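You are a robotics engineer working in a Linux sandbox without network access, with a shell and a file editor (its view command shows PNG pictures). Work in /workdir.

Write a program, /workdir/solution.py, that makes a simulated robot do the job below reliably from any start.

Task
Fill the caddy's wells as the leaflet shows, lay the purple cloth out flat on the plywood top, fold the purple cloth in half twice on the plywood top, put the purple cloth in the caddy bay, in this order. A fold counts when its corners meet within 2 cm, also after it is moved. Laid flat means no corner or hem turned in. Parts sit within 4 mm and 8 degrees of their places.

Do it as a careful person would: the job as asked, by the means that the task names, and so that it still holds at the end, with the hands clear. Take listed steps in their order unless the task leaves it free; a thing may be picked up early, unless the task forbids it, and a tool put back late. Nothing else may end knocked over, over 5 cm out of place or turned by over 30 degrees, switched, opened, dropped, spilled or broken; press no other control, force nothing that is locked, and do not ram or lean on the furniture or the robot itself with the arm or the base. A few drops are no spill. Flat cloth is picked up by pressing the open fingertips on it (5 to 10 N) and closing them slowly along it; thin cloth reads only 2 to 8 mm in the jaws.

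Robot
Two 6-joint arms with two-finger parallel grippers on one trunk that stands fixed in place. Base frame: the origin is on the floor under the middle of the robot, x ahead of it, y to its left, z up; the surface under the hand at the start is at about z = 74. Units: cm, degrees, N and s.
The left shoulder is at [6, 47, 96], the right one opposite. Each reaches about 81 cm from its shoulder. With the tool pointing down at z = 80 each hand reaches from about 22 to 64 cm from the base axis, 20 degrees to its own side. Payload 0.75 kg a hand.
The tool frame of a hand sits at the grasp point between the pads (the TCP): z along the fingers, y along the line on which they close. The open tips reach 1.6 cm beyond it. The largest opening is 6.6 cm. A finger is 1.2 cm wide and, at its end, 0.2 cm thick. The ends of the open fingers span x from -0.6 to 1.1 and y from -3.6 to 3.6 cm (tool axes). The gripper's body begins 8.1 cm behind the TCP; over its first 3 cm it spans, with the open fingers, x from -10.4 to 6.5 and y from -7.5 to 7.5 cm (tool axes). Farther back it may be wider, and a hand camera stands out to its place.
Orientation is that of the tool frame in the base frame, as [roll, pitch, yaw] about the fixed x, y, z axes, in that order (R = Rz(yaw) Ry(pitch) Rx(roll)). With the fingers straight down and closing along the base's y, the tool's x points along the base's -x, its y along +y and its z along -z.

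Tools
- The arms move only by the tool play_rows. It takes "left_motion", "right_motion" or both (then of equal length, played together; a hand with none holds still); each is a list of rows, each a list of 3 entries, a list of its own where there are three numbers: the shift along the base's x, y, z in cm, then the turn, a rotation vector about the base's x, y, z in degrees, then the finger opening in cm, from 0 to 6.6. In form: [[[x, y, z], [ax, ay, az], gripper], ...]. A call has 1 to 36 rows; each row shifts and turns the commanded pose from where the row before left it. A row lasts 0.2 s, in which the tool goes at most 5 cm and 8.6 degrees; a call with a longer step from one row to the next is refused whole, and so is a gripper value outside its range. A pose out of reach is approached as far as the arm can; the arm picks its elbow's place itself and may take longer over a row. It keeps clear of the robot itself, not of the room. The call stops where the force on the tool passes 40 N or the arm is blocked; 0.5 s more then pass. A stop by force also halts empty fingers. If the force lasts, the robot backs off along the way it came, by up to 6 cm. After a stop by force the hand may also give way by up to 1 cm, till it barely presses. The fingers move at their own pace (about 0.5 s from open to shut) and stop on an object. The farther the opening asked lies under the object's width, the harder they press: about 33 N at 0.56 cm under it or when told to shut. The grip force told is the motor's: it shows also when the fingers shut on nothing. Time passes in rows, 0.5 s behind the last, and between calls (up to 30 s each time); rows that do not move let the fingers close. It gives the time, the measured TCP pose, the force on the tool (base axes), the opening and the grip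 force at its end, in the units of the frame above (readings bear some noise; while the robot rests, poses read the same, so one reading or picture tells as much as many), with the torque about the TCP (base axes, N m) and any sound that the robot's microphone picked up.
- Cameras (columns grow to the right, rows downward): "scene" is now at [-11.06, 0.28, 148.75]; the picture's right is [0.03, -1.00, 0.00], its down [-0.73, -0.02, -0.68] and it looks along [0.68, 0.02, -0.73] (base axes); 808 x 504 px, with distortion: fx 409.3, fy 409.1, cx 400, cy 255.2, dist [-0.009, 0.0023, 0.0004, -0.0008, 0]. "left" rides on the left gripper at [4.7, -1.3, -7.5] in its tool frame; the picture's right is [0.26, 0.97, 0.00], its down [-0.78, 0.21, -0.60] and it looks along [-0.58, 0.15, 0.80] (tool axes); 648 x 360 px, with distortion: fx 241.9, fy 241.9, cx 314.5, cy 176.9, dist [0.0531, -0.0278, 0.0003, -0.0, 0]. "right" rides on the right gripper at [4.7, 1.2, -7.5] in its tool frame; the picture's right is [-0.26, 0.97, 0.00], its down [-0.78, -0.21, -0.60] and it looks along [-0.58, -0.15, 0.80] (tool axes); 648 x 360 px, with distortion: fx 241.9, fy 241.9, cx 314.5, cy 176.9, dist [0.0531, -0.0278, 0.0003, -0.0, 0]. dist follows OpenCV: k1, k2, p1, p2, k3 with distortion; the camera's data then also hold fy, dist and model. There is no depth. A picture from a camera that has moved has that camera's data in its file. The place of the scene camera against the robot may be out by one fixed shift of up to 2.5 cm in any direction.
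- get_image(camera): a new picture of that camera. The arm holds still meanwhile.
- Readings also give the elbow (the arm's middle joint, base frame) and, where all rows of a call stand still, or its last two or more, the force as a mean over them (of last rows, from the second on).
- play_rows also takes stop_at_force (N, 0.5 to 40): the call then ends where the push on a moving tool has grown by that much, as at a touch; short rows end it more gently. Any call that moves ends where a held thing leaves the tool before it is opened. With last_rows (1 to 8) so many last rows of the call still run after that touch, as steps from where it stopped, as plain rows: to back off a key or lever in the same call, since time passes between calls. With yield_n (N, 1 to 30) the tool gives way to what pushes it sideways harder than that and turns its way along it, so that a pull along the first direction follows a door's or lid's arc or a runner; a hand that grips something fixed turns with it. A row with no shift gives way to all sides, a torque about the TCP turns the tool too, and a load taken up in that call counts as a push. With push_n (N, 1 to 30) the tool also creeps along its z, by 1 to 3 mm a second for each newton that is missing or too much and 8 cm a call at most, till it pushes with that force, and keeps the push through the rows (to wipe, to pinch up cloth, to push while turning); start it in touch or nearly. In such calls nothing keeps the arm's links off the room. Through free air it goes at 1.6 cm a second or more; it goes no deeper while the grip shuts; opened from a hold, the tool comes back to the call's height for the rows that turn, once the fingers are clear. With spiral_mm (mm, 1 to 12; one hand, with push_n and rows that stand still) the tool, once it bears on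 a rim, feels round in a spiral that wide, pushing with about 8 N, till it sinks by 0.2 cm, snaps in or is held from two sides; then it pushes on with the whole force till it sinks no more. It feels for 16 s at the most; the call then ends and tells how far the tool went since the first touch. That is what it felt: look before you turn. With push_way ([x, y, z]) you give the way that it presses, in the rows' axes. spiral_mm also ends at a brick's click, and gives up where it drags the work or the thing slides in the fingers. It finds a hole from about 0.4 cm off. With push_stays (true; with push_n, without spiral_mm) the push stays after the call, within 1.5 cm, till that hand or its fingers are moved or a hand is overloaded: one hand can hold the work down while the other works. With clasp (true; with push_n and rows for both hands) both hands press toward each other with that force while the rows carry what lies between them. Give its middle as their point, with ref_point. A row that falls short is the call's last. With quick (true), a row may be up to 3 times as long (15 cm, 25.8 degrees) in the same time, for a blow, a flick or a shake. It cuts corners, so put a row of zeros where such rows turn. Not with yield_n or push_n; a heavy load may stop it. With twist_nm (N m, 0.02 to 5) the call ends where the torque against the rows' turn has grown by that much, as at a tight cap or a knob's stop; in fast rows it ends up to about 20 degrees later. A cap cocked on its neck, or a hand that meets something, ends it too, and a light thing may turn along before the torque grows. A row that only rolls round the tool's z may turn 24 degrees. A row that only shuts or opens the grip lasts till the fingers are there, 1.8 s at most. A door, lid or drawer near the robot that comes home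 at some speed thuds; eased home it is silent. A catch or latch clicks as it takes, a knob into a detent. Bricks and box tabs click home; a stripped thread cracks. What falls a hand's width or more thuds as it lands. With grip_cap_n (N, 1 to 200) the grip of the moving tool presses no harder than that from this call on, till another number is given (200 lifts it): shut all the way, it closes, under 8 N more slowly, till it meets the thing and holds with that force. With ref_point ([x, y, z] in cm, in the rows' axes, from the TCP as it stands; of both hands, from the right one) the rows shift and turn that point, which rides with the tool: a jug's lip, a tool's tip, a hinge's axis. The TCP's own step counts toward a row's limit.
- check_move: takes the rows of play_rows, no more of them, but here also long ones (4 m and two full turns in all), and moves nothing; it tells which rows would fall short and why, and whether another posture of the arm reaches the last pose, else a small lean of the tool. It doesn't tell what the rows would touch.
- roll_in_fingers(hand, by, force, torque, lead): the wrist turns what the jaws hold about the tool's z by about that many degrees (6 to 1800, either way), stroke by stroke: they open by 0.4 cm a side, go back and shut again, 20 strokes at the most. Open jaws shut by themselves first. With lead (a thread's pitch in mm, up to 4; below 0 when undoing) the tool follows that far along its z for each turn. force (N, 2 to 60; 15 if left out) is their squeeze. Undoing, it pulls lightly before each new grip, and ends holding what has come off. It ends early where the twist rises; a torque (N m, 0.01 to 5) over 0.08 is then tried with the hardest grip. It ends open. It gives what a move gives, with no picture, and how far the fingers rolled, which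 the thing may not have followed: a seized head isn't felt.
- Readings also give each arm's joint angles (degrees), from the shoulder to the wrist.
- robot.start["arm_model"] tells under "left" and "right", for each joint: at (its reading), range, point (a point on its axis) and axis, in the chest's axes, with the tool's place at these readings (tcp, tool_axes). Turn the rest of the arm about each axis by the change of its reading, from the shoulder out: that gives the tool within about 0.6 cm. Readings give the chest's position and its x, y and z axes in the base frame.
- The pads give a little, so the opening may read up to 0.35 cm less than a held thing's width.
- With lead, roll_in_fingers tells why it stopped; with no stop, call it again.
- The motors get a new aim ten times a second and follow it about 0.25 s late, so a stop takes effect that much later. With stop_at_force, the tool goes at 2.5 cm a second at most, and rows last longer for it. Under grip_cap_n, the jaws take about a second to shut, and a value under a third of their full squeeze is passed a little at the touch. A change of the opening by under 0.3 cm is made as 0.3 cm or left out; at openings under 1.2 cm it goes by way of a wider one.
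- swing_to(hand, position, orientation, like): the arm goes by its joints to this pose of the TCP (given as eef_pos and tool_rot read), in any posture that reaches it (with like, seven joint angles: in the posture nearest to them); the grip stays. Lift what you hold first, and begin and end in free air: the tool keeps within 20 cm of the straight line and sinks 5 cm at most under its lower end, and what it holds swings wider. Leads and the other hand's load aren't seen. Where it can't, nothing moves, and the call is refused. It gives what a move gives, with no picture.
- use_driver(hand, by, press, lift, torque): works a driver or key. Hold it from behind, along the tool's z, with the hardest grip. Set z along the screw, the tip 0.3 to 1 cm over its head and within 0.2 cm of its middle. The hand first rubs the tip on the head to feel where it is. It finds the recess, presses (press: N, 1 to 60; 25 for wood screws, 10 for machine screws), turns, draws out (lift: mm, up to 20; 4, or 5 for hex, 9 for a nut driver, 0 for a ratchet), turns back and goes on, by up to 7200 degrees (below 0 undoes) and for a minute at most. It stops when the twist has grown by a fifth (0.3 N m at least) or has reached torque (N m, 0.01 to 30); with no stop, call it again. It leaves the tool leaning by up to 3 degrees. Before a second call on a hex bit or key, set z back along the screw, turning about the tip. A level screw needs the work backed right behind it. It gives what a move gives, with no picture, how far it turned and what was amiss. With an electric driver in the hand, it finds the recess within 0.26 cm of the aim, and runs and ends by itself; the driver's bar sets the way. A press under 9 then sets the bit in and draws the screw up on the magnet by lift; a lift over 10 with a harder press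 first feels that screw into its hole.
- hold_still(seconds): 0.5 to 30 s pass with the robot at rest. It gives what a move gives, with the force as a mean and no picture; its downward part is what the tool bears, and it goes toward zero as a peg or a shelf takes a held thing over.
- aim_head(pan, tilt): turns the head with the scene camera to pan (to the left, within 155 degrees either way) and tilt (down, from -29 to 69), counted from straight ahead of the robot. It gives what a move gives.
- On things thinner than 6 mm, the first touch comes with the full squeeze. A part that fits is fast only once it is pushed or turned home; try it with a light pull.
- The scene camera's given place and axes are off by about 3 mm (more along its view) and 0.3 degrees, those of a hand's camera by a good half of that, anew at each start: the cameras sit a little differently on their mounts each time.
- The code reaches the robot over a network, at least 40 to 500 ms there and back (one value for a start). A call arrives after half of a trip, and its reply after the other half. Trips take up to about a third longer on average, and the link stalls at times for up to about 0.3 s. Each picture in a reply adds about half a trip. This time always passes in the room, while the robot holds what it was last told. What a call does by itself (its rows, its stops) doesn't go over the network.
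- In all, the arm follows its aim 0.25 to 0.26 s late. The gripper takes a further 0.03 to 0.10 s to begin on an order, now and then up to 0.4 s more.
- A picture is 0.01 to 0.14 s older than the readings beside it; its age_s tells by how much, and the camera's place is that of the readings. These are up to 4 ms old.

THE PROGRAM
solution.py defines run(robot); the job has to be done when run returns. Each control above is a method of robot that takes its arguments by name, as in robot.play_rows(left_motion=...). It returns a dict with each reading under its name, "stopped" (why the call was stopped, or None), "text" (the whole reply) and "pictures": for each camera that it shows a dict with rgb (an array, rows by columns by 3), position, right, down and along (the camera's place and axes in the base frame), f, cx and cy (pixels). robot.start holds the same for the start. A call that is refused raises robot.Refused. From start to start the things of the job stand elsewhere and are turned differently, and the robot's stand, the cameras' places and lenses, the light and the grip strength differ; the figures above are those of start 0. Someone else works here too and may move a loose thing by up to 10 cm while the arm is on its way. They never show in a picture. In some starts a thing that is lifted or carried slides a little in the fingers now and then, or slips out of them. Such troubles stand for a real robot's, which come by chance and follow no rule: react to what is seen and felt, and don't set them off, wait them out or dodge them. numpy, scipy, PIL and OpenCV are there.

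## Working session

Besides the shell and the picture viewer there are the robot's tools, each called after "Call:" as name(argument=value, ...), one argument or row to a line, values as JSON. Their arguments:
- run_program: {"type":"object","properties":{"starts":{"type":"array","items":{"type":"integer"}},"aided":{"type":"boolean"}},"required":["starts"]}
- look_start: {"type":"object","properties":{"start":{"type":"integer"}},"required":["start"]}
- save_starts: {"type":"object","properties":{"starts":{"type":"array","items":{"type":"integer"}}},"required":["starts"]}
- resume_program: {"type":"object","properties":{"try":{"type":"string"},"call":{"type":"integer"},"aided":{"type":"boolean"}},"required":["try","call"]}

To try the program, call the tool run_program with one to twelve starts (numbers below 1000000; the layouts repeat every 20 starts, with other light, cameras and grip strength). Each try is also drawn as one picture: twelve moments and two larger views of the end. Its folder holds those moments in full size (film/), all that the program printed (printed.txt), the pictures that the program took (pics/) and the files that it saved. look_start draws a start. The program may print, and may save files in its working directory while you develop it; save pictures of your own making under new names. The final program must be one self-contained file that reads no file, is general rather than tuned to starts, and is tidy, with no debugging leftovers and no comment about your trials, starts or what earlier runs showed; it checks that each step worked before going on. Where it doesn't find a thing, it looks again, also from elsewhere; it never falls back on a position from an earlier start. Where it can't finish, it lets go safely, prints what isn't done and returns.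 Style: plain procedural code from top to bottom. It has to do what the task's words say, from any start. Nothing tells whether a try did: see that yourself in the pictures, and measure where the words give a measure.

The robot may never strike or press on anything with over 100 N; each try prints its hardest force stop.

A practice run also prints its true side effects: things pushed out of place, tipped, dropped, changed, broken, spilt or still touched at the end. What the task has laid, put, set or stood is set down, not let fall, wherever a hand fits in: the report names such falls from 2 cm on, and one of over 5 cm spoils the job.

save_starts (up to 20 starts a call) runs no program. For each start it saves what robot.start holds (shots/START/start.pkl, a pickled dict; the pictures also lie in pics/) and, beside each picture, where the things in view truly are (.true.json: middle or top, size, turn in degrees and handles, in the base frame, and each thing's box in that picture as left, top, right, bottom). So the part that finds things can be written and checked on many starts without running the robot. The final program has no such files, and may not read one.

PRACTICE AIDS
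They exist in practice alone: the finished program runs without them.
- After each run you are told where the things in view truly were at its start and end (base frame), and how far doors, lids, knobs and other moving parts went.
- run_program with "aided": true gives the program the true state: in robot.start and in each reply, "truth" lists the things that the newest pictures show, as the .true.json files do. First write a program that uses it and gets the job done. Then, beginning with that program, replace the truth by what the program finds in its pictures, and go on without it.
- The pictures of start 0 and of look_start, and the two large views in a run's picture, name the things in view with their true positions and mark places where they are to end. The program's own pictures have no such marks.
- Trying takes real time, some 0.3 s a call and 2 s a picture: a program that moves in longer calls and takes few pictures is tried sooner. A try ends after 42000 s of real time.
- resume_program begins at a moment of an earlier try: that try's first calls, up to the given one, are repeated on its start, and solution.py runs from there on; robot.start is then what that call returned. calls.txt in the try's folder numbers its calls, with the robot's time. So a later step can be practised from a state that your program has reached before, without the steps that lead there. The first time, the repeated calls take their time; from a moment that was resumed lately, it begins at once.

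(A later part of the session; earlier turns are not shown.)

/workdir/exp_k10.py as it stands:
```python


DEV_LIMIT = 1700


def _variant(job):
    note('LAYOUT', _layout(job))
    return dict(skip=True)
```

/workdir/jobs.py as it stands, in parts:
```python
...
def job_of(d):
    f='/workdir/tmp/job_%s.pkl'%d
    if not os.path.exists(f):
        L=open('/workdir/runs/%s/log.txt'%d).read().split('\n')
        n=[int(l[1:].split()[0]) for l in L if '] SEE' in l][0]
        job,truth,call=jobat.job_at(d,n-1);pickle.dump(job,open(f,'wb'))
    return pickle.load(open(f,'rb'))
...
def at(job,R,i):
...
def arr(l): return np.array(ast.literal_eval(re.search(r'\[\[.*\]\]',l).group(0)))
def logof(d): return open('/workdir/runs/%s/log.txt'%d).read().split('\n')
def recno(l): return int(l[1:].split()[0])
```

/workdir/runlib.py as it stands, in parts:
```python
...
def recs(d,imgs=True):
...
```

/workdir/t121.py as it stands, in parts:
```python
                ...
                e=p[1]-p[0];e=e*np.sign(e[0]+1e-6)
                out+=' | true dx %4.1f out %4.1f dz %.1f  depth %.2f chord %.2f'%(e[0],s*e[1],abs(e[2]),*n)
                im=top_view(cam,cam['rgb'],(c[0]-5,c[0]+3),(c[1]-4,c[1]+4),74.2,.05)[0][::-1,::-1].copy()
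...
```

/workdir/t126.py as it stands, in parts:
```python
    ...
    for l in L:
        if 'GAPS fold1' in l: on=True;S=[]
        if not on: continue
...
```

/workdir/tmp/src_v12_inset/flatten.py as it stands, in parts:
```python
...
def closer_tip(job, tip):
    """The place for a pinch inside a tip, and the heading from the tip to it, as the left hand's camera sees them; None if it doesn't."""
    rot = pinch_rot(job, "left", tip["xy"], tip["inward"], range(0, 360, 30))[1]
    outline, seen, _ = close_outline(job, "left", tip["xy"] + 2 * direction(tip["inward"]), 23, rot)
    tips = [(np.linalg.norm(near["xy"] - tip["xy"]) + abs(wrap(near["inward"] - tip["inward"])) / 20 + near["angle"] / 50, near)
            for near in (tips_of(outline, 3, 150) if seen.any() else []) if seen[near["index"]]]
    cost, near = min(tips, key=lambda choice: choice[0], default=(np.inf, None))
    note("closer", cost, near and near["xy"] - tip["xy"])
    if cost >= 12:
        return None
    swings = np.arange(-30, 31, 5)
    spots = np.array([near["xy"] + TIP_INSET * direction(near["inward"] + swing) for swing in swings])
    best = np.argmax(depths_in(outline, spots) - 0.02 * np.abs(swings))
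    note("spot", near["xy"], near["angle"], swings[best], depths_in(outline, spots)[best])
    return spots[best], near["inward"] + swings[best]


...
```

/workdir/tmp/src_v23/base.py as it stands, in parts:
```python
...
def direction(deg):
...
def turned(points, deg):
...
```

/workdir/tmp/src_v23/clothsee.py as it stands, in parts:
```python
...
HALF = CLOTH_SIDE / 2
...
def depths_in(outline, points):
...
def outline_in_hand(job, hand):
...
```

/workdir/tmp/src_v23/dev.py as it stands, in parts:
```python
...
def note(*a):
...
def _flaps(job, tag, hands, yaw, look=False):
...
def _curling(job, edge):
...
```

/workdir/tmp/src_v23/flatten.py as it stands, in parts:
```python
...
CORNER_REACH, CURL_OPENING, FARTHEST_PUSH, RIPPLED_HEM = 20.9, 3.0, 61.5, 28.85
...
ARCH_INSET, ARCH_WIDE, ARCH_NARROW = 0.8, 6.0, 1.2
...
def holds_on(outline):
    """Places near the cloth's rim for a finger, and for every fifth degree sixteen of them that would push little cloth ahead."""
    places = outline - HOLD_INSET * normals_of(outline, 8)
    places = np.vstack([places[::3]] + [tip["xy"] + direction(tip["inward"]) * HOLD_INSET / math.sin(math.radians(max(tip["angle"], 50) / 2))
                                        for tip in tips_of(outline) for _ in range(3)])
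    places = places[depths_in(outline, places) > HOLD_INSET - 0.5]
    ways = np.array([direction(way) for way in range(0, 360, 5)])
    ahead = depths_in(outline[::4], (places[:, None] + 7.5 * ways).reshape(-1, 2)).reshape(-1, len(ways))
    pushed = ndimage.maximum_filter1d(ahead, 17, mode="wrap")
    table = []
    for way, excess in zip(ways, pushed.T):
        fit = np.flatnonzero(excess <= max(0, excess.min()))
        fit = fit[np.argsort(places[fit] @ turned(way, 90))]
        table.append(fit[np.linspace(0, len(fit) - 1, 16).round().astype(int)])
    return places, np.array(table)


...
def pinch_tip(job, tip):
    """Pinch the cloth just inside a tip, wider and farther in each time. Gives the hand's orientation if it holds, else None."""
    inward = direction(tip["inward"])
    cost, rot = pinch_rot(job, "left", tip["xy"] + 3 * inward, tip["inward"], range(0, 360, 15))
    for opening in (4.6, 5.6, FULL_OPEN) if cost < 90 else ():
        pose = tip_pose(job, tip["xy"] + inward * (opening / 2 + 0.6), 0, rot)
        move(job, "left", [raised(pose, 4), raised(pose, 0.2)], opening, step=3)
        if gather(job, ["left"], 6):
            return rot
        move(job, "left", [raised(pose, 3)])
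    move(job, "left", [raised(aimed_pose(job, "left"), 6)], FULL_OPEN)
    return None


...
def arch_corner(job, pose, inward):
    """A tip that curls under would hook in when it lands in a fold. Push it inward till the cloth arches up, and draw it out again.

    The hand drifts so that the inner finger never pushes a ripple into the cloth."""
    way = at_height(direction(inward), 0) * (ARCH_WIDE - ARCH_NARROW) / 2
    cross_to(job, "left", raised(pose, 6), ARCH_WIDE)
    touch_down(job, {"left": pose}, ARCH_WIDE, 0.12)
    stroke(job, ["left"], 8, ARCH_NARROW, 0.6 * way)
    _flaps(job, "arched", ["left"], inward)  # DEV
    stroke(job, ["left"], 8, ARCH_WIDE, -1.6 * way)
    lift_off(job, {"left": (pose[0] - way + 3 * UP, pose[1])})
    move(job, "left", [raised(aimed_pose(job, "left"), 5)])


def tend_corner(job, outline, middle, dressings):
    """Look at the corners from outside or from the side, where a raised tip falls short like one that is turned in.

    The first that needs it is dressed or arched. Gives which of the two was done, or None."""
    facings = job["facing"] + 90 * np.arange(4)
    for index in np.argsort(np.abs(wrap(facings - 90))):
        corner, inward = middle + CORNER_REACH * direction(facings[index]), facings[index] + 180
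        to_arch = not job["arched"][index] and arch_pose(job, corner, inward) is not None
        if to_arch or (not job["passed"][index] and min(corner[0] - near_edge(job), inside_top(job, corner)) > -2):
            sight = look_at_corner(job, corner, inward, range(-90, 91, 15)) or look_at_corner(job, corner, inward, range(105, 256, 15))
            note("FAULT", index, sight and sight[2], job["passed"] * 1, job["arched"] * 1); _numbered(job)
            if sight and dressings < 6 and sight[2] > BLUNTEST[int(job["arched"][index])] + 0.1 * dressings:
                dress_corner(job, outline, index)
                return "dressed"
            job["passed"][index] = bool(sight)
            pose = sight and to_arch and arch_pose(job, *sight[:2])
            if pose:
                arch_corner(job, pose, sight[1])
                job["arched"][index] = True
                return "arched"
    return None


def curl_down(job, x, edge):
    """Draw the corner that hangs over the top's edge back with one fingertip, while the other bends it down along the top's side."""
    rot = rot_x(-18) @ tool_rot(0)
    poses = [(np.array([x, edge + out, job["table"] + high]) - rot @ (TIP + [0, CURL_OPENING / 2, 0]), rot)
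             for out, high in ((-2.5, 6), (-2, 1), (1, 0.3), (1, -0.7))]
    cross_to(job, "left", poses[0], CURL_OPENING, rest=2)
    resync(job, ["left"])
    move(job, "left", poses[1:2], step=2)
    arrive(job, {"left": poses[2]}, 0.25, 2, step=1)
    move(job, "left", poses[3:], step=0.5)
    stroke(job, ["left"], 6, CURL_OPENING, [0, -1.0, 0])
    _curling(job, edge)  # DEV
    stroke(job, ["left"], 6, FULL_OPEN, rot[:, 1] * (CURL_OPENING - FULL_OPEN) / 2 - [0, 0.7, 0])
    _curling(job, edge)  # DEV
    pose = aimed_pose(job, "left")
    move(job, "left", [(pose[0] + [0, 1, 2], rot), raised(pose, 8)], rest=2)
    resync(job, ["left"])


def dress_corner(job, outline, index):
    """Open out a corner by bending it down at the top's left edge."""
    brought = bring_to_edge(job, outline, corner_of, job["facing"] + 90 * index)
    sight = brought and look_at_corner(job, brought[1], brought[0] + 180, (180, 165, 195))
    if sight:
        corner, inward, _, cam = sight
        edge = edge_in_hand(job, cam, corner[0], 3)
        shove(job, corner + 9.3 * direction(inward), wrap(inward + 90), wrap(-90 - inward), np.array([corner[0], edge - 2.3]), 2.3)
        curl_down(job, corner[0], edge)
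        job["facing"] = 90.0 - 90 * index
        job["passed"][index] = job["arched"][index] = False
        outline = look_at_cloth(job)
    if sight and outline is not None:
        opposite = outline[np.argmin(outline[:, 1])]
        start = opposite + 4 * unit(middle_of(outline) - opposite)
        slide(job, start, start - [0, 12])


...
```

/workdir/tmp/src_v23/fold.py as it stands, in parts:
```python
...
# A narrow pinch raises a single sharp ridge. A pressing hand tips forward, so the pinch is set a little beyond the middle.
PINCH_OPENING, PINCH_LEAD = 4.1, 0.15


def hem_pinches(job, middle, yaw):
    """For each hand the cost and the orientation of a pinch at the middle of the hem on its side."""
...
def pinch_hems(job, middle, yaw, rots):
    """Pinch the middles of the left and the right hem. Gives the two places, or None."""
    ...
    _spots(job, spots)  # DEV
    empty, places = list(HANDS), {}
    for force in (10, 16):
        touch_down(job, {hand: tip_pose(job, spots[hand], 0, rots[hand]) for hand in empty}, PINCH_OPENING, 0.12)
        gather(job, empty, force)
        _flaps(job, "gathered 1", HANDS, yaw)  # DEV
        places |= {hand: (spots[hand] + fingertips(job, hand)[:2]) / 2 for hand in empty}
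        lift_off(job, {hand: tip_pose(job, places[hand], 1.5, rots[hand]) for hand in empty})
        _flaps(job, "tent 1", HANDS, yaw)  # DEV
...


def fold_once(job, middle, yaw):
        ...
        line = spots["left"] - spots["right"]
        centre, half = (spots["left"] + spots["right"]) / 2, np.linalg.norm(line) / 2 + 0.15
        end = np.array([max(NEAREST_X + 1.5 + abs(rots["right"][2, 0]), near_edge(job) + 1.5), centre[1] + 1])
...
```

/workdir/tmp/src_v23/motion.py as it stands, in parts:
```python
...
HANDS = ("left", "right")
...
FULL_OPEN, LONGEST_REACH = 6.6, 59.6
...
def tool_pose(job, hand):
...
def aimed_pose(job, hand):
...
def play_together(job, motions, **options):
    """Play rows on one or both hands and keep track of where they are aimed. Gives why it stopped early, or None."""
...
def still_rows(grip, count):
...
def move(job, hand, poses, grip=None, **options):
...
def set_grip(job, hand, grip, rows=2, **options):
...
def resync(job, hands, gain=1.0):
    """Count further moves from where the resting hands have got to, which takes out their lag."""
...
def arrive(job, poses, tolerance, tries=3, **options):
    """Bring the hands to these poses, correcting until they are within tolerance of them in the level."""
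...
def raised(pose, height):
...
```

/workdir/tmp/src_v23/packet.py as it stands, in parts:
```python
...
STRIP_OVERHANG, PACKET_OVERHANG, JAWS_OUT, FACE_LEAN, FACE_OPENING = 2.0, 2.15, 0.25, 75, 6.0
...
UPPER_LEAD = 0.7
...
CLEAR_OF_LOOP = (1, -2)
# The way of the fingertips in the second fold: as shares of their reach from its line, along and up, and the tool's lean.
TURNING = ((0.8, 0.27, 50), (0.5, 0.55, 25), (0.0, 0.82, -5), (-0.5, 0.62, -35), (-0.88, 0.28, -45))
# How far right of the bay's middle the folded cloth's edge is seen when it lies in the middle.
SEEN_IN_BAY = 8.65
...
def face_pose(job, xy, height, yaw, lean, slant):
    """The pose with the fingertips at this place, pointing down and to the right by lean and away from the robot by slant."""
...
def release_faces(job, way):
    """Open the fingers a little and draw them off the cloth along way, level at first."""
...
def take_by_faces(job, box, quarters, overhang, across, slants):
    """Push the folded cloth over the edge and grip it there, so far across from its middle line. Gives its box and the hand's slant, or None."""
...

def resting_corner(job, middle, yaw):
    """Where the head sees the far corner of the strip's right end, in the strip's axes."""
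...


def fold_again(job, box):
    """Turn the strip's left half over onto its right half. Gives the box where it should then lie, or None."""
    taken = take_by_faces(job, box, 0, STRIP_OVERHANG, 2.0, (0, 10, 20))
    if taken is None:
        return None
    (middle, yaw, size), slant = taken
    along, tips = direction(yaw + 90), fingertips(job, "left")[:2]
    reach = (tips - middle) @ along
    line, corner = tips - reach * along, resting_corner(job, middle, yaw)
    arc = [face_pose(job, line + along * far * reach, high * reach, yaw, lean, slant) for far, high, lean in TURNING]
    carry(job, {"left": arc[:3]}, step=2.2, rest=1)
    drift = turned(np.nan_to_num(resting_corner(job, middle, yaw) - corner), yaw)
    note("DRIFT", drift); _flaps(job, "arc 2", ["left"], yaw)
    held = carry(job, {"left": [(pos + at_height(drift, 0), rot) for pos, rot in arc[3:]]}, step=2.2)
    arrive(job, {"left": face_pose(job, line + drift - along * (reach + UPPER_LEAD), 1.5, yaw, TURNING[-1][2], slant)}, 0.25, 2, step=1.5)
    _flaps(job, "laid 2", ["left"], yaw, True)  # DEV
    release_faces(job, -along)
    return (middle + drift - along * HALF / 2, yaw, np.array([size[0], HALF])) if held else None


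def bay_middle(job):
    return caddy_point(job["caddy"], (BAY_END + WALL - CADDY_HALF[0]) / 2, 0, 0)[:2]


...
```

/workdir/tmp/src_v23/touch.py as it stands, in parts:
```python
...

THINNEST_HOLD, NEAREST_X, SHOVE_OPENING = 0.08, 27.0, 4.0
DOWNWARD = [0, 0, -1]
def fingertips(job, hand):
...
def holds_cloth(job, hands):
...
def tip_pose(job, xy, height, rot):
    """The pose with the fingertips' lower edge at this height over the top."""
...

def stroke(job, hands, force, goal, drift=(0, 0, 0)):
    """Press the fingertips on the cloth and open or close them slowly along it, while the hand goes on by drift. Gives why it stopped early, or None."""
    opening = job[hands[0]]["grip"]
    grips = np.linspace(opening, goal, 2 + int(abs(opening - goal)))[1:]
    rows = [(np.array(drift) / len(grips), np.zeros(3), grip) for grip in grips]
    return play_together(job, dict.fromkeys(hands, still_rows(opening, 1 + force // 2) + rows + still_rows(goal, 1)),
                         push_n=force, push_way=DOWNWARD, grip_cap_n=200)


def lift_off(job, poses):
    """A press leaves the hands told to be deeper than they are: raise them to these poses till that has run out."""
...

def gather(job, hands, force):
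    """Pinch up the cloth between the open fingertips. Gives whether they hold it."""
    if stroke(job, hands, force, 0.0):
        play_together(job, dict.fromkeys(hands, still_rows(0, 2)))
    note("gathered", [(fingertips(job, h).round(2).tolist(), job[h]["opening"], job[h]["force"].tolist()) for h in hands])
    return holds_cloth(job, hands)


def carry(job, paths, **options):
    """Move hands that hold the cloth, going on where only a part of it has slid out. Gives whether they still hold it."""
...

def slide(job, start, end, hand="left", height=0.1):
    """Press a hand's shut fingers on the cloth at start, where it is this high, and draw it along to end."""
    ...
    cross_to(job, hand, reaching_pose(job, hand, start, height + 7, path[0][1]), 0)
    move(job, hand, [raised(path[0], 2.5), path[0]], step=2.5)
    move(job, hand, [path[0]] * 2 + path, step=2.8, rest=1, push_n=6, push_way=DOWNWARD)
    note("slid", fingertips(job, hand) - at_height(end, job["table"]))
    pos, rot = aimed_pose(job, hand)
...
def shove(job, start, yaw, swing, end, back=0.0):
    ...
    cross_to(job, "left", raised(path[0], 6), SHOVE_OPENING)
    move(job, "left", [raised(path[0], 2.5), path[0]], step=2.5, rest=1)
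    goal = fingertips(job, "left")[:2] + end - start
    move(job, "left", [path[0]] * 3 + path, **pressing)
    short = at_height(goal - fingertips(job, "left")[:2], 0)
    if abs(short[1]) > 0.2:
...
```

```bash
cd /workdir && grep -hE "CURLING|FLAPS over|FAULT" runs/064_start207/log.txt | cut -c1-230 | head -50; grep -hE "CURLING" runs/064_start2{08,15,17}/log.txt | cut -c1-200; grep -n "def true_pose" -A14 src/base.py
```

```text
[86 195 287] FAULT 1 0.11 [0, 0, 0, 0] [0, 0, 0, 0]
[99 218 317] FAULT 2 0.43 [0, 1, 0, 0] [0, 1, 0, 0]
[111 242 346] FAULT 0 0.97 [0, 1, 1, 0] [0, 1, 1, 0]
[143 305 440] FLAPS over left tip [48.0, 70.1, 74.9] hold 4.03 A[-21.8, -11.6, 0.2] B[-3.0, -34.2, 0.1] C[19.8, -15.6, 0.0] D[1.0, 3.4, -4.5] top 74.6
[151 320 470] CURLING outer [48.1, 0.64, -0.1] force [9.4, 9.1, 2.5] corner [0.65, 1.05, -6.1] edge err 0.95
[153 323 478] CURLING outer [48.21, 0.21, -1.2] force [7.7, 9.3, 7.8] corner [0.13, 1.15, -3.0] edge err 0.95
[164 343 523] FAULT 0 2.02 [0, 1, 1, 0] [0, 1, 1, 0]
[172 356 554] FLAPS over left tip [48.6, 70.3, 74.9] hold 3.97 A[-21.6, -12.4, 0.2] B[-2.1, -34.5, 0.1] C[20.1, -15.0, 0.0] D[0.7, 2.9, -5.0] top 74.6
[180 372 589] CURLING outer [48.62, 0.48, -0.08] force [8.6, 8.6, 2.6] corner [0.63, -0.05, -6.5] edge err 0.95
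[182 375 597] CURLING outer [48.67, 0.25, -1.2] force [7.7, 9.2, 7.6] corner [0.08, 1.05, -3.1] edge err 0.95
[193 395 631] FAULT 0 2.06 [0, 1, 1, 0] [0, 1, 1, 0]
[201 408 658] FLAPS over left tip [49.4, 70.2, 74.8] hold 4.0 A[-21.5, -12.8, 0.2] B[-1.7, -34.5, 0.1] C[20.3, -14.8, 0.0] D[0.6, 2.9, -5.0] top 74.6
[209 423 687] CURLING outer [49.49, 0.47, -0.09] force [11.1, 9.4, 1.5] corner [0.66, 0.05, -6.6] edge err 0.85
[211 426 695] CURLING outer [49.51, 0.12, -1.17] force [8.7, 9.5, 4.1] corner [0.14, 1.15, -2.8] edge err 0.85
[222 446 727] FAULT 0 1.91 [0, 1, 1, 0] [0, 1, 1, 0]
[230 459 748] FLAPS over left tip [50.4, 70.1, 74.9] hold 3.97 A[-21.4, -12.9, 0.2] B[-1.3, -34.3, 0.1] C[20.4, -14.3, 0.0] D[0.4, 2.8, -5.3] top 74.7
[238 474 771] CURLING outer [50.14, 0.63, -0.07] force [11.0, 9.0, 1.5] corner [0.51, -0.05, -6.7] edge err 0.95
[240 477 777] CURLING outer [50.24, 0.21, -1.16] force [9.1, 9.7, 5.9] corner [-0.3, 0.75, -3.5] edge err 0.95
[251 498 801] FAULT 0 1.84 [0, 1, 1, 0] [0, 1, 1, 0]
[259 511 821] FLAPS over left tip [50.9, 70.2, 74.9] hold 3.97 A[-21.2, -13.2, 0.2] B[-0.9, -34.4, 0.1] C[20.6, -14.1, 0.0] D[0.3, 2.6, -5.4] top 74.7
[267 526 844] CURLING outer [50.84, 0.56, -0.08] force [12.5, 10.5, 0.2] corner [0.7, 0.15, -7.1] edge err 0.85
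[269 529 849] CURLING outer [50.96, 0.32, -1.19] force [5.2, 7.3, 8.6] corner [-0.31, 1.05, -3.2] edge err 0.85
[280 550 872] FAULT 0 1.87 [0, 1, 1, 0] [0, 1, 1, 0]
[294 574 905] FLAPS over left tip [47.1, 70.2, 74.9] hold 4.0 A[-21.3, -13.4, 0.2] B[-1.1, -34.6, 0.1] C[20.4, -14.3, 0.0] D[0.2, 2.8, -5.3] top 74.6
[302 590 927] CURLING outer [46.87, 0.58, -0.08] force [9.8, 9.6, 3.2] corner [0.58, 0.15, -6.8] edge err 0.95
[304 592 932] CURLING outer [46.99, 0.1, -1.18] force [6.0, 7.8, 6.7] corner [-0.35, 0.55, -3.6] edge err 0.95
[315 612 955] FAULT 0 1.82 [0, 1, 1, 0] [0, 1, 1, 0]
[317 615 957] FAULT 3 0.35 [1, 1, 1, 0] [0, 1, 1, 0]
[336 652 994] FAULT 0 1.99 [1, 1, 1, 1] [0, 1, 1, 1]
[364 705 1065] FLAPS over left tip [47.0, 68.6, 74.9] hold 3.94 A[-20.5, -7.5, 0.2] B[0.2, -28.2, 0.1] C[21.0, -7.8, 0.0] D[0.4, 2.3, -8.9] top 74.7
[374 726 1091] FAULT 0 2.06 [0, 0, 0, 0] [1, 1, 1, 1]
[376 729 1092] FAULT 3 0.47 [1, 0, 0, 0] [1, 1, 1, 1]
[378 733 1094] FAULT 1 0.33 [1, 0, 0, 1] [1, 1, 1, 1]
[380 737 1097] FAULT 2 0.64 [1, 1, 0, 1] [1, 1, 1, 1]
[388 757 1115] FAULT 0 1.38 [0, 0, 0, 0] [1, 1, 1, 1]
[390 760 1117] FAULT 3 0.51 [1, 0, 0, 0] [1, 1, 1, 1]
[392 763 1119] FAULT 2 0.98 [1, 0, 0, 1] [1, 1, 1, 1]
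[410 798 1167] FLAPS over left tip [44.4, 68.7, 74.9] hold 3.97 A[-20.4, -10.2, 0.2] B[-2.2, -32.7, 0.1] C[20.7, -14.4, 0.0] D[2.2, 3.3, -4.6] top 75.0
[420 819 1195] FAULT 0 1.94 [0, 0, 0, 0] [1, 1, 1, 1]
[422 823 1197] FAULT 1 0.49 [1, 0, 0, 0] [1, 1, 1, 1]
[424 826 1200] FAULT 3 0.7 [1, 1, 0, 0] [1, 1, 1, 1]
[426 830 1202] FAULT 2 0.64 [1, 1, 0, 1] [1, 1, 1, 1]
[186 404 567] CURLING outer [50.55, 0.7, -0.85] force [12.4, 10.5, 1.6] corner [0.71, 0.95, -4.2] edge err -0.35
[188 407 576] CURLING outer [50.68, 0.61, -1.89] force [9.3, 10.6, 8.7] corner [0.17, 0.35, -2.1] edge err -0.35
[172 428 612] CURLING outer [43.06, 0.6, -0.41] force [7.9, 7.0, 3.4] corner [-0.7, -0.4, -0.9] edge err 0.5
[174 431 621] CURLING outer [42.99, -0.14, -1.5] force [8.2, 6.9, 4.2] corner [-0.32, -0.4, -1.1] edge err 0.5
[201 486 705] CURLING outer [43.55, 0.61, -0.41] force [7.7, 6.8, 5.2] corner [-0.28, -0.3, -1.4] edge err 0.5
[203 490 714] CURLING outer [43.53, -0.13, -1.52] force [7.1, 7.7, 6.7] corner [-0.57, -0.9, 0.3] edge err 0.5
[259 612 851] CURLING outer [43.09, 0.77, -0.38] force [7.8, 8.0, 3.5] corner [-1.72, 0.5, -5.9] edge err 0.4
[261 615 857] CURLING outer [43.0, 0.03, -1.48] force [8.3, 6.9, 3.6] corner [-1.24, -0.3, -6.1] edge err 0.4
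[102 210 314] CURLING outer [53.54, 0.69, -0.39] force [8.6, 6.6, 1.4] corner [0.5, -0.8, -4.2] edge err 0.5
[104 213 321] CURLING outer [53.76, 0.48, -1.51] force [9.5, 7.8, 7.3] corner [0.18, -0.4, -2.0] edge err 0.5
151:def true_pose(hand, errors, q):
152-    """Where the tool truly is when the motors read the joint angles q."""
153-    (elbow, wrist, tcp), rot = arm_points(hand, q + errors[:6])
154-    foot = SHOULDER[hand]
155-    tcp = tcp + errors[11] * (elbow - foot) / UPPER_ARM + errors[12] * (wrist - elbow) / FOREARM + errors[13] * rot[:, 2]
156-    lean = rot_x(errors[9]) @ rot_y(errors[10])
157-    return foot + lean @ (tcp - foot) + errors[6:9], lean @ rot
158-
159-
160-def joints_for(hand, errors, pos, rot):
161-    """The joint readings at which the tool truly has this pose."""
162-    lean = rot_x(errors[9]) @ rot_y(errors[10])
163-    rot = lean.T @ rot
164-    pos = SHOULDER[hand] + lean.T @ (pos - errors[6:9] - SHOULDER[hand]) - errors[13] * rot[:, 2]
165-    (elbow, wrist, _), _ = arm_points(hand, inverse(hand, pos, rot))
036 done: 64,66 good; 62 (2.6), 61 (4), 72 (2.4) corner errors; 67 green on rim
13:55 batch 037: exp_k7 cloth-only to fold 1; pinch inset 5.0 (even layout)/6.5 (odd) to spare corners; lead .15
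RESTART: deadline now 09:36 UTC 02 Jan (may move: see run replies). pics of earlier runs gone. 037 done
```

```bash
cd /workdir && python3 - <<'E'
import re
def sub(f,a,b):
    s=open('src/'+f).read();assert s.count(a)==1,(f,a,s.count(a));open('src/'+f,'w').write(s.replace(a,b))
# 1 low arc
sub('packet.py','''# The way of the fingertips in the second fold: as shares of their reach from its line, along and up, and the tool's lean.
TURNING = ((0.8, 0.27, 50), (0.5, 0.55, 25), (0.0, 0.82, -5), (-0.5, 0.62, -35), (-0.88, 0.28, -45))''',
'''# The way of the fingertips in the second fold: as shares of their reach from its line, along and up, and the tool's lean.
# It is low, so that the cloth rolls over and its free corners never hang down.
TURNING = ((0.88, 0.17, 45), (0.66, 0.32, 5), (0.35, 0.38, -30), (-0.1, 0.38, -42), (-0.55, 0.32, -42), (-0.9, 0.22, -42))''')
s=open('src/packet.py').read()
a=s.index('def resting_corner');b=s.index('def bay_middle')
s=s[:a]+'''def fold_again(job, box):
    """Turn the strip's left half over onto its right half. Gives the box where it should then lie, or None."""
    taken = take_by_faces(job, box, 0, STRIP_OVERHANG, 2.0, (0, 10, 20))
    if taken is None:
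        return None
    (middle, yaw, size), slant = taken
    along, tips = direction(yaw + 90), fingertips(job, "left")[:2]
    reach = (tips - middle) @ along
    line = tips - reach * along
    arc = [face_pose(job, line + along * far * reach, high * reach, yaw, lean, slant) for far, high, lean in TURNING]
    held = carry(job, {"left": arc}, step=2.2)
    arrive(job, {"left": face_pose(job, line - along * (reach + UPPER_LEAD), 1.5, yaw, -45, slant)}, 0.25, 2, step=1.5)
    _flaps(job, "laid 2", ["left"], yaw, True)  # DEV
    release_faces(job, -along)
    return (middle - along * HALF / 2, yaw, np.array([size[0], HALF])) if held else None


'''+s[b:]
open('src/packet.py','w').write(s)
# 2 feel_top
sub('touch.py','''def slide(job, start''','''def feel_top(job, hand):
    """The hand presses on the cloth: correct by that what is known of its height."""
    height = fingertips(job, hand)[2] - 0.5 * abs(tool_pose(job, hand)[1][2, 0]) - job["table"]
    job[hand]["errors"][8] -= 0.7 * np.clip(height - FELT_HEIGHT, -0.5, 0.5)
    note("felt", height)


def slide(job, start''')
sub('touch.py','THINNEST_HOLD, NEAREST_X, SHOVE_OPENING = 0.08, 27.0, 4.0','THINNEST_HOLD, FELT_HEIGHT, NEAREST_X, SHOVE_OPENING = 0.08, 0.3, 27.0, 4.0')
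sub('touch.py','''    move(job, hand, [raised(path[0], 2.5), path[0]], step=2.5)
    move(job, hand, [path[0]] * 2 + path, step=2.8, rest=1, push_n=6, push_way=DOWNWARD)
''','''    move(job, hand, [raised(path[0], 3), raised(path[0], 0.8), path[0]], step=2.5)
    if not move(job, hand, [path[0]] * 2 + path, step=2.8, rest=1, push_n=6, push_way=DOWNWARD) and hand == "left":
        feel_top(job)
''')
sub('touch.py','''def feel_top(job, hand):
    """The hand presses on the cloth: correct by that what is known of its height."""
    height = fingertips(job, hand)[2] - 0.5 * abs(tool_pose(job, hand)[1][2, 0]) - job["table"]
    job[hand]["errors"][8]''','''def feel_top(job):
    """The left hand presses on the cloth: correct by that what is known of its height."""
    height = fingertips(job, "left")[2] - 0.5 * abs(tool_pose(job, "left")[1][2, 0]) - job["table"]
    job["left"]["errors"][8]''')
sub('touch.py','''    move(job, "left", [raised(path[0], 2.5), path[0]], step=2.5, rest=1)
    goal = fingertips(job, "left")[:2] + end - start
    move(job, "left", [path[0]] * 3 + path, **pressing)
''','''    move(job, "left", [raised(path[0], 3), raised(path[0], 0.8), path[0]], step=2.5, rest=1)
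    goal = fingertips(job, "left")[:2] + end - start
    if not move(job, "left", [path[0]] * 3 + path, **pressing):
        feel_top(job)
''')
sub('flatten.py','[raised(pose, 4), raised(pose, 0.2)], opening, step=3)','[raised(pose, 4), raised(pose, 1), raised(pose, 0.2)], opening, step=3)')
# 3 two strokes
sub('flatten.py','def curl_down(job, x, edge):','def curl_down(job, x, edge, strokes):')
sub('flatten.py','''    move(job, "left", poses[1:2], step=2)
    arrive(job, {"left": poses[2]}, 0.25, 2, step=1)
    move(job, "left", poses[3:], step=0.5)
    stroke(job, ["left"], 6, CURL_OPENING, [0, -1.0, 0])
    _curling(job, edge)  # DEV
    stroke(job, ["left"], 6, FULL_OPEN, rot[:, 1] * (CURL_OPENING - FULL_OPEN) / 2 - [0, 0.7, 0])
    _curling(job, edge)  # DEV
    pose = aimed_pose(job, "left")
    move(job, "left", [(pose[0] + [0, 1, 2], rot), raised(pose, 8)], rest=2)
    resync(job, ["left"])
''','''    move(job, "left", poses[1:2], step=2)
    for _ in range(strokes):
        set_grip(job, "left", CURL_OPENING)
        arrive(job, {"left": poses[2]}, 0.25, 2, step=1)
        move(job, "left", poses[3:], step=0.5)
        stroke(job, ["left"], 6, CURL_OPENING, [0, -1.0, 0])
        _curling(job, edge)  # DEV
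        stroke(job, ["left"], 6, FULL_OPEN, rot[:, 1] * (CURL_OPENING - FULL_OPEN) / 2 - [0, 0.7, 0])
        _curling(job, edge)  # DEV
        pose = aimed_pose(job, "left")
        move(job, "left", [(pose[0] + [0, 1, 2], rot), (pose[0] + [0, 2.5, 3], rot)], rest=2)
        resync(job, ["left"])
    move(job, "left", [raised(aimed_pose(job, "left"), 5)])
''')
sub('flatten.py','def dress_corner(job, outline, index):','def dress_corner(job, outline, index, strokes):')
sub('flatten.py','curl_down(job, corner[0], edge)','curl_down(job, corner[0], edge, strokes)')
sub('flatten.py','dress_corner(job, outline, index)\n                return','dress_corner(job, outline, index, 2 if dressings else 1)\n                return')
E
cat exp_x0.py; cat t119.py; python3 t119.py 064 | cut -c1-250
```

```text
DEV_LIMIT = 3000


def begin(robot):
    robot = _Spy(robot)
    first = robot.hold_still(seconds=0.5)
    job = resumed(robot)
    take_readings(job, first)
    for hand in HANDS:
        forget_command(job, hand)
    return job


def turn_over(job, box, across, turning, last=(), rest=1):
    (middle, yaw, size), slant = take_by_faces(job, box, 0, STRIP_OVERHANG, across, (0, 10, 20))
    along, tips = direction(yaw + 90), fingertips(job, "left")[:2]
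    reach = (tips - middle) @ along
    line = tips - reach * along
    def pose(far, high, lean, side=0.0, roll=0.0):
        pos, rot = face_pose(job, line + along * far * reach + direction(yaw) * side, high * reach, yaw, lean, slant)
        new = rot @ rot_z(roll)
        return pos + rot @ TIP - new @ TIP, new
    for k, stop in enumerate(turning):
        carry(job, {"left": [pose(*stop)]}, step=2.2, rest=1)
        scene_look(job); _flaps(job, "arc %d" % k, ["left"], yaw)
    arrive(job, {"left": face_pose(job, line - along * (reach + UPPER_LEAD), 1.5, yaw, -45, slant)}, 0.25, 2, step=1.5)
    _flaps(job, "laid 2", ["left"], yaw, True)
    release_faces(job, -along)
    box = measured_box(job, (middle - along * HALF / 2, yaw, np.array([size[0], HALF])))[0]
    _gaps(job, "fold2")
    return box
# gather of fold 1: how the fingertips moved, force, and the spacing of the hands later against the spots'
import re,ast,glob,sys,numpy as np
from t71 import arr
from runlib import recs
for d in sorted(sum([glob.glob('runs/%s_start*'%r) for r in sys.argv[1:]],[])):
    L=open(d+'/log.txt').read().split('\n');S={};st={};g=None;pos={}
    def show():
        if ('laid','R') not in st or len(pos)<4: return
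        out=d[14:]+' '+pos['FL']
        for k,(h,s) in enumerate((('L',1),('R',-1))):
            C,tip,hold=st['gath',h];flat_y=np.mean([flat['ABCD'.index(pos[e+h]),1] for e in 'FN'])
            try: hem=np.mean([C[pos[e+h]][1] for e in 'FN'])+tip[1]
            except KeyError: hem=np.nan
            mv=np.array(g[k][0][:2])-S[h]
            out+=' |%s move %5.2f %5.2f F %5.1f %5.1f %4.1f hem in %4.1f'%(h,mv[0],-s*mv[1],g[k][2][0],g[k][2][1],g[k][2][2],-s*(hem-flat_y))
        sp=np.linalg.norm(S['L']-S['R'])
        out+=' | spacing '+' '.join('%5.2f'%(np.linalg.norm(np.subtract(st[k,'L'][1],st[k,'R'][1]))-sp) for k in('gath','tent','hang','laid'))
        for h,s in (('L',1),('R',-1)):
            C=st['laid',h][0];f,n=C[pos['F'+h]],C[pos['N'+h]]
            out+=' |%s %4.1f %4.1f'%(h,f[0]-n[0],s*(f[1]-n[1]))
        print(out,'lean %.0f'%lean)
    R=None
    for l in L:
        if 'GAPS flat' in l:
            show();flat=c=arr(l);m=c.mean(0);pos={('F' if c[i,0]>m[0] else 'N')+('L' if c[i,1]>m[1] else 'R'):'ABCD'[i] for i in range(4)};st={};g=None
        m=re.search(r'SPOT (\w+) (\[.*?\])',l)
        if m: S[m[1][0].upper()]=np.array(ast.literal_eval(m[2]))
        if '] gathered' in l and pos and g is None:
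            g=ast.literal_eval(l[l.index('gathered')+9:]);R=R or recs(d,False);r=R[int(l[1:].split()[0])]['reply']['right_tool_rot']
            lean=np.degrees(np.arccos(-np.cos(np.radians(r[0]))*np.cos(np.radians(r[1]))))
        m=re.search(r'FLAPS (gathered 1|tent 1|hang 1|laid 1) (\w+) tip (\[.*?\]) hold ([\d.]+) (.*) top',l)
        if m: st[m[1][:4],m[2][0].upper()]=({k:np.array(ast.literal_eval(v)) for k,v in re.findall(r'([A-D])(\[.*?\])',m[5])},ast.literal_eval(m[3]),float(m[4]))
    show()
200 B |L move -0.01  0.04 F  -2.7   0.7 14.1 hem in -0.0 |R move  0.35  0.45 F  -3.2  -4.2 12.6 hem in -0.1 | spacing -0.43 -0.14 -0.14 -0.08 |L  1.1 -1.2 |R -1.4  0.9 lean 10
201 D |L move  0.21  0.07 F  -6.1   2.7 14.1 hem in -0.4 |R move  0.25  0.77 F  -8.4  -8.7 11.8 hem in -0.0 | spacing -0.83 -0.52 -0.28 -0.28 |L  0.1 -0.5 |R  0.1 -0.2 lean 33
203 B |L move  0.09  0.08 F  -0.3   0.5 15.2 hem in -0.1 |R move  0.10  0.91 F  -1.6  -4.0 13.1 hem in -0.1 | spacing -0.94 -0.34 -0.63 -0.34 |L  1.0  0.9 |R  1.9 -1.5 lean 14
205 D |L move  0.07 -0.08 F  -3.8   1.5 14.1 hem in -0.4 |R move  0.21  0.75 F   1.8   4.0 13.5 hem in  0.3 | spacing -0.64 -0.15  0.26  0.32 |L  0.3 -0.7 |R -0.1 -0.3 lean 19
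207 D |L move  0.38  0.21 F  -3.9   2.0 11.7 hem in -0.8 |R move  0.22  1.09 F  -0.5  -1.8 14.5 hem in  0.4 | spacing -1.30 -0.61 -0.75 -0.55 |L -0.1 -1.1 |R  0.4  0.2 lean 23
208 B |L move  0.12 -0.01 F  -3.2   1.1 12.5 hem in -0.1 |R move  0.54  0.71 F  -7.0  -9.5 13.0 hem in  0.0 | spacing -0.61 -0.22  0.06  0.05 |L  0.4 -0.5 |R  0.3  0.1 lean 35
209 D |L move  0.23  0.16 F  -0.9   0.4 14.0 hem in -0.1 |R move  0.68  0.82 F  -4.5  -6.0 13.1 hem in  0.2 | spacing -1.03 -0.44 -0.36 -0.46 |L  0.0 -0.8 |R  0.3  0.2 lean 35
211 C |L move  0.39  0.18 F  -2.2   0.1 14.6 hem in -0.4 |R move  0.43  0.78 F  -6.1  -7.1 12.8 hem in  0.1 | spacing -0.93 -0.43 -0.13 -0.13 |L  0.2 -0.6 |R  0.0 -0.7 lean 35
214 A |L move  0.14 -0.03 F  -1.5   1.1 12.9 hem in -0.5 |R move  0.19  0.94 F   2.9   3.7 11.9 hem in  0.1 | spacing -0.85 -0.25 -0.36 -0.45 |L  0.3 -0.4 |R  0.1 -0.3 lean 38
215 D |L move  0.16  0.18 F  -6.3   3.3 16.0 hem in -0.3 |R move -0.15  0.35 F  -1.0  -0.8 12.2 hem in -0.5 | spacing -0.53 -0.06  0.34  0.12 |L  0.2 -0.2 |R -0.1 -0.1 lean 4
217 B |L move  0.13  0.18 F  -2.8   2.0 13.4 hem in -0.1 |R move  0.71  0.76 F   7.7   7.2 11.5 hem in -0.0 | spacing -0.96 -0.49 -0.30 -0.40 |L  0.3 -0.5 |R  0.0 -0.1 lean 34
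218 A |L move  0.20  0.06 F  -3.1   1.5 14.2 hem in -0.5 |R move  0.16  0.41 F  -3.7  -6.5 13.7 hem in -0.0 | spacing -0.46 -0.15 -0.07  0.33 |L  0.0 -0.2 |R -0.1 -0.7 lean 10
```

```bash
cd /workdir && python3 - <<'E'
def sub(f,a,b):
    s=open('src/'+f).read();assert s.count(a)==1,(f,a,s.count(a));open('src/'+f,'w').write(s.replace(a,b))
sub('packet.py','''    held = carry(job, {"left": arc}, step=2.2)
''','''    held = all(carry(job, {"left": [pose]}, step=2.2, rest=1) for pose in arc)
''')
sub('touch.py','''def stroke(job, hands, force, goal, drift=(0, 0, 0)):
    """Press the fingertips on the cloth and open or close them slowly along it, while the hand goes on by drift. Gives why it stopped early, or None."""
    opening = job[hands[0]]["grip"]
    grips = np.linspace(opening, goal, 2 + int(abs(opening - goal)))[1:]
    rows = [(np.array(drift) / len(grips), np.zeros(3), grip) for grip in grips]
    return play_together(job, dict.fromkeys(hands, still_rows(opening, 1 + force // 2) + rows + still_rows(goal, 1)),
                         push_n=force, push_way=DOWNWARD, grip_cap_n=200)
''','''def stroke(job, drifts, force, goal):
    """Press the fingertips on the cloth and open or close them slowly along it, while each hand goes on by its drift.

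    Gives why it stopped early, or None."""
    opening = job[next(iter(drifts))]["grip"]
    grips = np.linspace(opening, goal, 2 + int(abs(opening - goal)))[1:]
    motions = {hand: still_rows(opening, 1 + force // 2) + [(np.array(drift) / len(grips), np.zeros(3), grip) for grip in grips]
               + still_rows(goal, 1) for hand, drift in drifts.items()}
    return play_together(job, motions, push_n=force, push_way=DOWNWARD, grip_cap_n=200)
''')
sub('touch.py','''def gather(job, hands, force):
    """Pinch up the cloth between the open fingertips. Gives whether they hold it."""
    if stroke(job, hands, force, 0.0):
        play_together(job, dict.fromkeys(hands, still_rows(0, 2)))
    note("gathered", [(fingertips(job, h).round(2).tolist(), job[h]["opening"], job[h]["force"].tolist()) for h in hands])
    return holds_cloth(job, hands)
''','''def gather(job, drifts, force):
    """Pinch up the cloth between the open fingertips. Gives whether they hold it."""
    if stroke(job, drifts, force, 0.0):
        play_together(job, dict.fromkeys(drifts, still_rows(0, 2)))
    note("gathered", [(fingertips(job, h).round(2).tolist(), job[h]["opening"], job[h]["force"].tolist()) for h in drifts])
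    return holds_cloth(job, drifts)
''')
sub('flatten.py','gather(job, ["left"], 6)','gather(job, {"left": np.zeros(3)}, 6)')
sub('flatten.py','stroke(job, ["left"], 8, ARCH_NARROW, 0.6 * way)','stroke(job, {"left": 0.6 * way}, 8, ARCH_NARROW)')
sub('flatten.py','stroke(job, ["left"], 8, ARCH_WIDE, -1.6 * way)','stroke(job, {"left": -1.6 * way}, 8, ARCH_WIDE)')
sub('flatten.py','stroke(job, ["left"], 6, CURL_OPENING, [0, -1.0, 0])','stroke(job, {"left": [0, -1.0, 0]}, 6, CURL_OPENING)')
sub('flatten.py','stroke(job, ["left"], 6, FULL_OPEN, rot[:, 1] * (CURL_OPENING - FULL_OPEN) / 2 - [0, 0.7, 0])','stroke(job, {"left": rot[:, 1] * (CURL_OPENING - FULL_OPEN) / 2 - [0, 0.7, 0]}, 6, FULL_OPEN)')
sub('fold.py','''PINCH_OPENING, PINCH_LEAD = 4.1, 0.15
''','''PINCH_OPENING, PINCH_LEAD = 4.1, 0.15
# Pressing fingertips also give way toward the cloth's middle. They are led outward, to keep the ridge between them taut.
PINCH_DRIFTS = {"left": (0, 0.2, 0), "right": (0, -0.5, 0)}
''')
sub('fold.py','''    empty, places = list(HANDS), {}
''','''    empty = HANDS
''')
sub('fold.py','gather(job, empty, force)','gather(job, {hand: PINCH_DRIFTS[hand] for hand in empty}, force)')
sub('fold.py','''        places |= {hand: (spots[hand] + fingertips(job, hand)[:2]) / 2 for hand in empty}
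        lift_off(job, {hand: tip_pose(job, places[hand], 1.5, rots[hand]) for hand in empty})''','''        lift_off(job, {hand: tip_pose(job, spots[hand], 1.5, rots[hand]) for hand in empty})''')
sub('fold.py','            return places','            return spots')
sub('fold.py','np.linalg.norm(line) / 2 + 0.15','np.linalg.norm(line) / 2 + 0.2')
E
grep -n "stroke(\|gather(" src/*.py
cat > t128.py <<'E'
from jobs import *
import glob
def notch_depth(outline,corner,inward):
    points=outline[np.linalg.norm(outline-corner,axis=1)<3.2]
    hull=cv2.convexHull(np.vstack([points,corner+6*direction(inward)]).astype(np.float32))
    return max(depths_in(hull,points),default=np.inf)
for d in sorted(sum([glob.glob('runs/%s_start*'%r) for r in sys.argv[1:]],[])):
    d=d[5:]
    if not os.path.exists('tmp/job_%s.pkl'%d): continue
    job=job_of(d);R=recs('runs/'+d,False);L=logof(d);f1=None
    for l in L:
        if 'GAPS fold1' in l: f1=arr(l)
        if 'STRIP' in l and 'array' in l:
            i=recno(l);at(job,R,i);outline,seen,cam=outline_in_hand(job,'left')
            box=eval(l[l.index('STRIP')+6:],{'array':np.array,'np':np});m,yaw,size=box
            o=f1[np.argsort(f1[:,1])];out=d
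            for s,p in ((-1,o[:2]),(1,o[2:])):
                c=m+turned(size/2*[1,s],yaw);n=notch_depth(outline,c,yaw+180+45*s)
                e=p[1]-p[0];e=e*np.sign(e[0]+1e-6)
                out+=' | true dx %4.1f out %4.1f dz %.1f  depth %.2f'%(e[0],s*e[1],abs(e[2]),n)
            print(out,size.round(1))
E
./mk.sh exp_k10.py; python3 t128.py 058 064
```

```text
src/flatten.py:157:        if gather(job, {"left": np.zeros(3)}, 6):
src/flatten.py:317:    stroke(job, {"left": 0.6 * way}, 8, ARCH_NARROW)
src/flatten.py:319:    stroke(job, {"left": -1.6 * way}, 8, ARCH_WIDE)
src/flatten.py:359:        stroke(job, {"left": [0, -1.0, 0]}, 6, CURL_OPENING)
src/flatten.py:361:        stroke(job, {"left": rot[:, 1] * (CURL_OPENING - FULL_OPEN) / 2 - [0, 0.7, 0]}, 6, FULL_OPEN)
src/fold.py:60:        gather(job, {hand: PINCH_DRIFTS[hand] for hand in empty}, force)
src/touch.py:72:def stroke(job, drifts, force, goal):
src/touch.py:94:def gather(job, drifts, force):
src/touch.py:96:    if stroke(job, drifts, force, 0.0):
3241 solution.py
058_start165 | true dx  0.2 out -0.5 dz 0.3  depth 0.04 | true dx  0.7 out  0.0 dz 0.4  depth 0.10 [15.4 30. ]
058_start168 | true dx  0.7 out -0.6 dz 0.0  depth 0.19 | true dx  0.3 out  0.2 dz 0.7  depth 0.16 [15.3 30.3]
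058_start169 | true dx  0.3 out -0.0 dz 0.4  depth 0.07 | true dx  0.3 out -0.2 dz 0.5  depth 0.05 [15.4 30.2]
058_start171 | true dx  0.9 out  0.8 dz 0.2  depth 0.10 | true dx  0.5 out  0.5 dz 0.1  depth 0.11 [15.3 30.3]
058_start172 | true dx  0.1 out  0.7 dz 1.1  depth 0.07 | true dx  0.6 out  0.2 dz 0.3  depth 0.11 [15.2 30.2]
058_start174 | true dx  1.2 out -0.5 dz 0.2  depth 0.27 | true dx  0.6 out -0.6 dz 0.2  depth 0.10 [15.1 30.3]
058_start177 | true dx  0.3 out  0.6 dz 0.0  depth 0.07 | true dx  0.8 out -0.6 dz 0.4  depth 0.10 [15.2 30.2]
058_start178 | true dx  0.6 out -0.5 dz 0.1  depth 0.12 | true dx  0.1 out -1.0 dz 1.1  depth 0.05 [15.2 30.3]
058_start180 | true dx  0.6 out -0.5 dz 0.1  depth 0.12 | true dx  0.2 out -0.6 dz 0.1  depth 0.08 [15.1 30.5]
058_start183 | true dx  0.6 out  0.4 dz 0.1  depth 0.09 | true dx  0.6 out -0.3 dz 0.0  depth 0.06 [15.3 30.5]
064_start200 | true dx  1.3 out -0.9 dz 0.0  depth 0.36 | true dx  1.2 out -1.2 dz 0.6  depth 0.32 [15.1 30.5]
064_start201 | true dx  0.1 out -0.2 dz 0.6  depth 0.06 | true dx  0.1 out -0.5 dz 0.4  depth 0.08 [15.2 30.2]
064_start203 | true dx  1.9 out -1.5 dz 0.1  depth 0.75 | true dx  1.0 out  0.9 dz 0.4  depth 0.07 [15.3 31. ]
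064_start205 | true dx  0.1 out  0.3 dz 0.2  depth 0.15 | true dx  0.3 out -0.7 dz 0.3  depth 0.12 [15.3 30.1]
064_start207 | true dx  0.3 out  0.2 dz 0.1  depth 0.10 | true dx  0.2 out  1.1 dz 0.9  depth 0.12 [15.2 30.3]
064_start208 | true dx  0.3 out  0.1 dz 0.2  depth 0.09 | true dx  0.4 out -0.5 dz 1.0  depth 0.07 [15.3 30.2]
064_start209 | true dx  0.3 out  0.2 dz 0.2  depth 0.09 | true dx  0.0 out  0.8 dz 0.2  depth 0.07 [15.5 30.3]
064_start211 | true dx  0.0 out -0.6 dz 0.6  depth 0.07 | true dx  0.2 out -0.6 dz 0.7  depth 0.05 [15.1 30.2]
064_start214 | true dx  0.1 out -0.3 dz 0.4  depth 0.11 | true dx  0.3 out -0.4 dz 0.5  depth 0.05 [15.3 30.2]
064_start215 | true dx  0.1 out  0.1 dz 0.2  depth 0.10 | true dx  0.1 out -0.3 dz 0.2  depth 0.05 [15.3 30.3]
064_start217 | true dx  0.0 out -0.1 dz 0.2  depth 0.14 | true dx  0.3 out -0.6 dz 0.2  depth 0.22 [15.1 30.2]
064_start218 | true dx  0.1 out  0.7 dz 0.8  depth 0.06 | true dx  0.0 out  0.2 dz 0.3  depth 0.21 [15.3 30.2]
```

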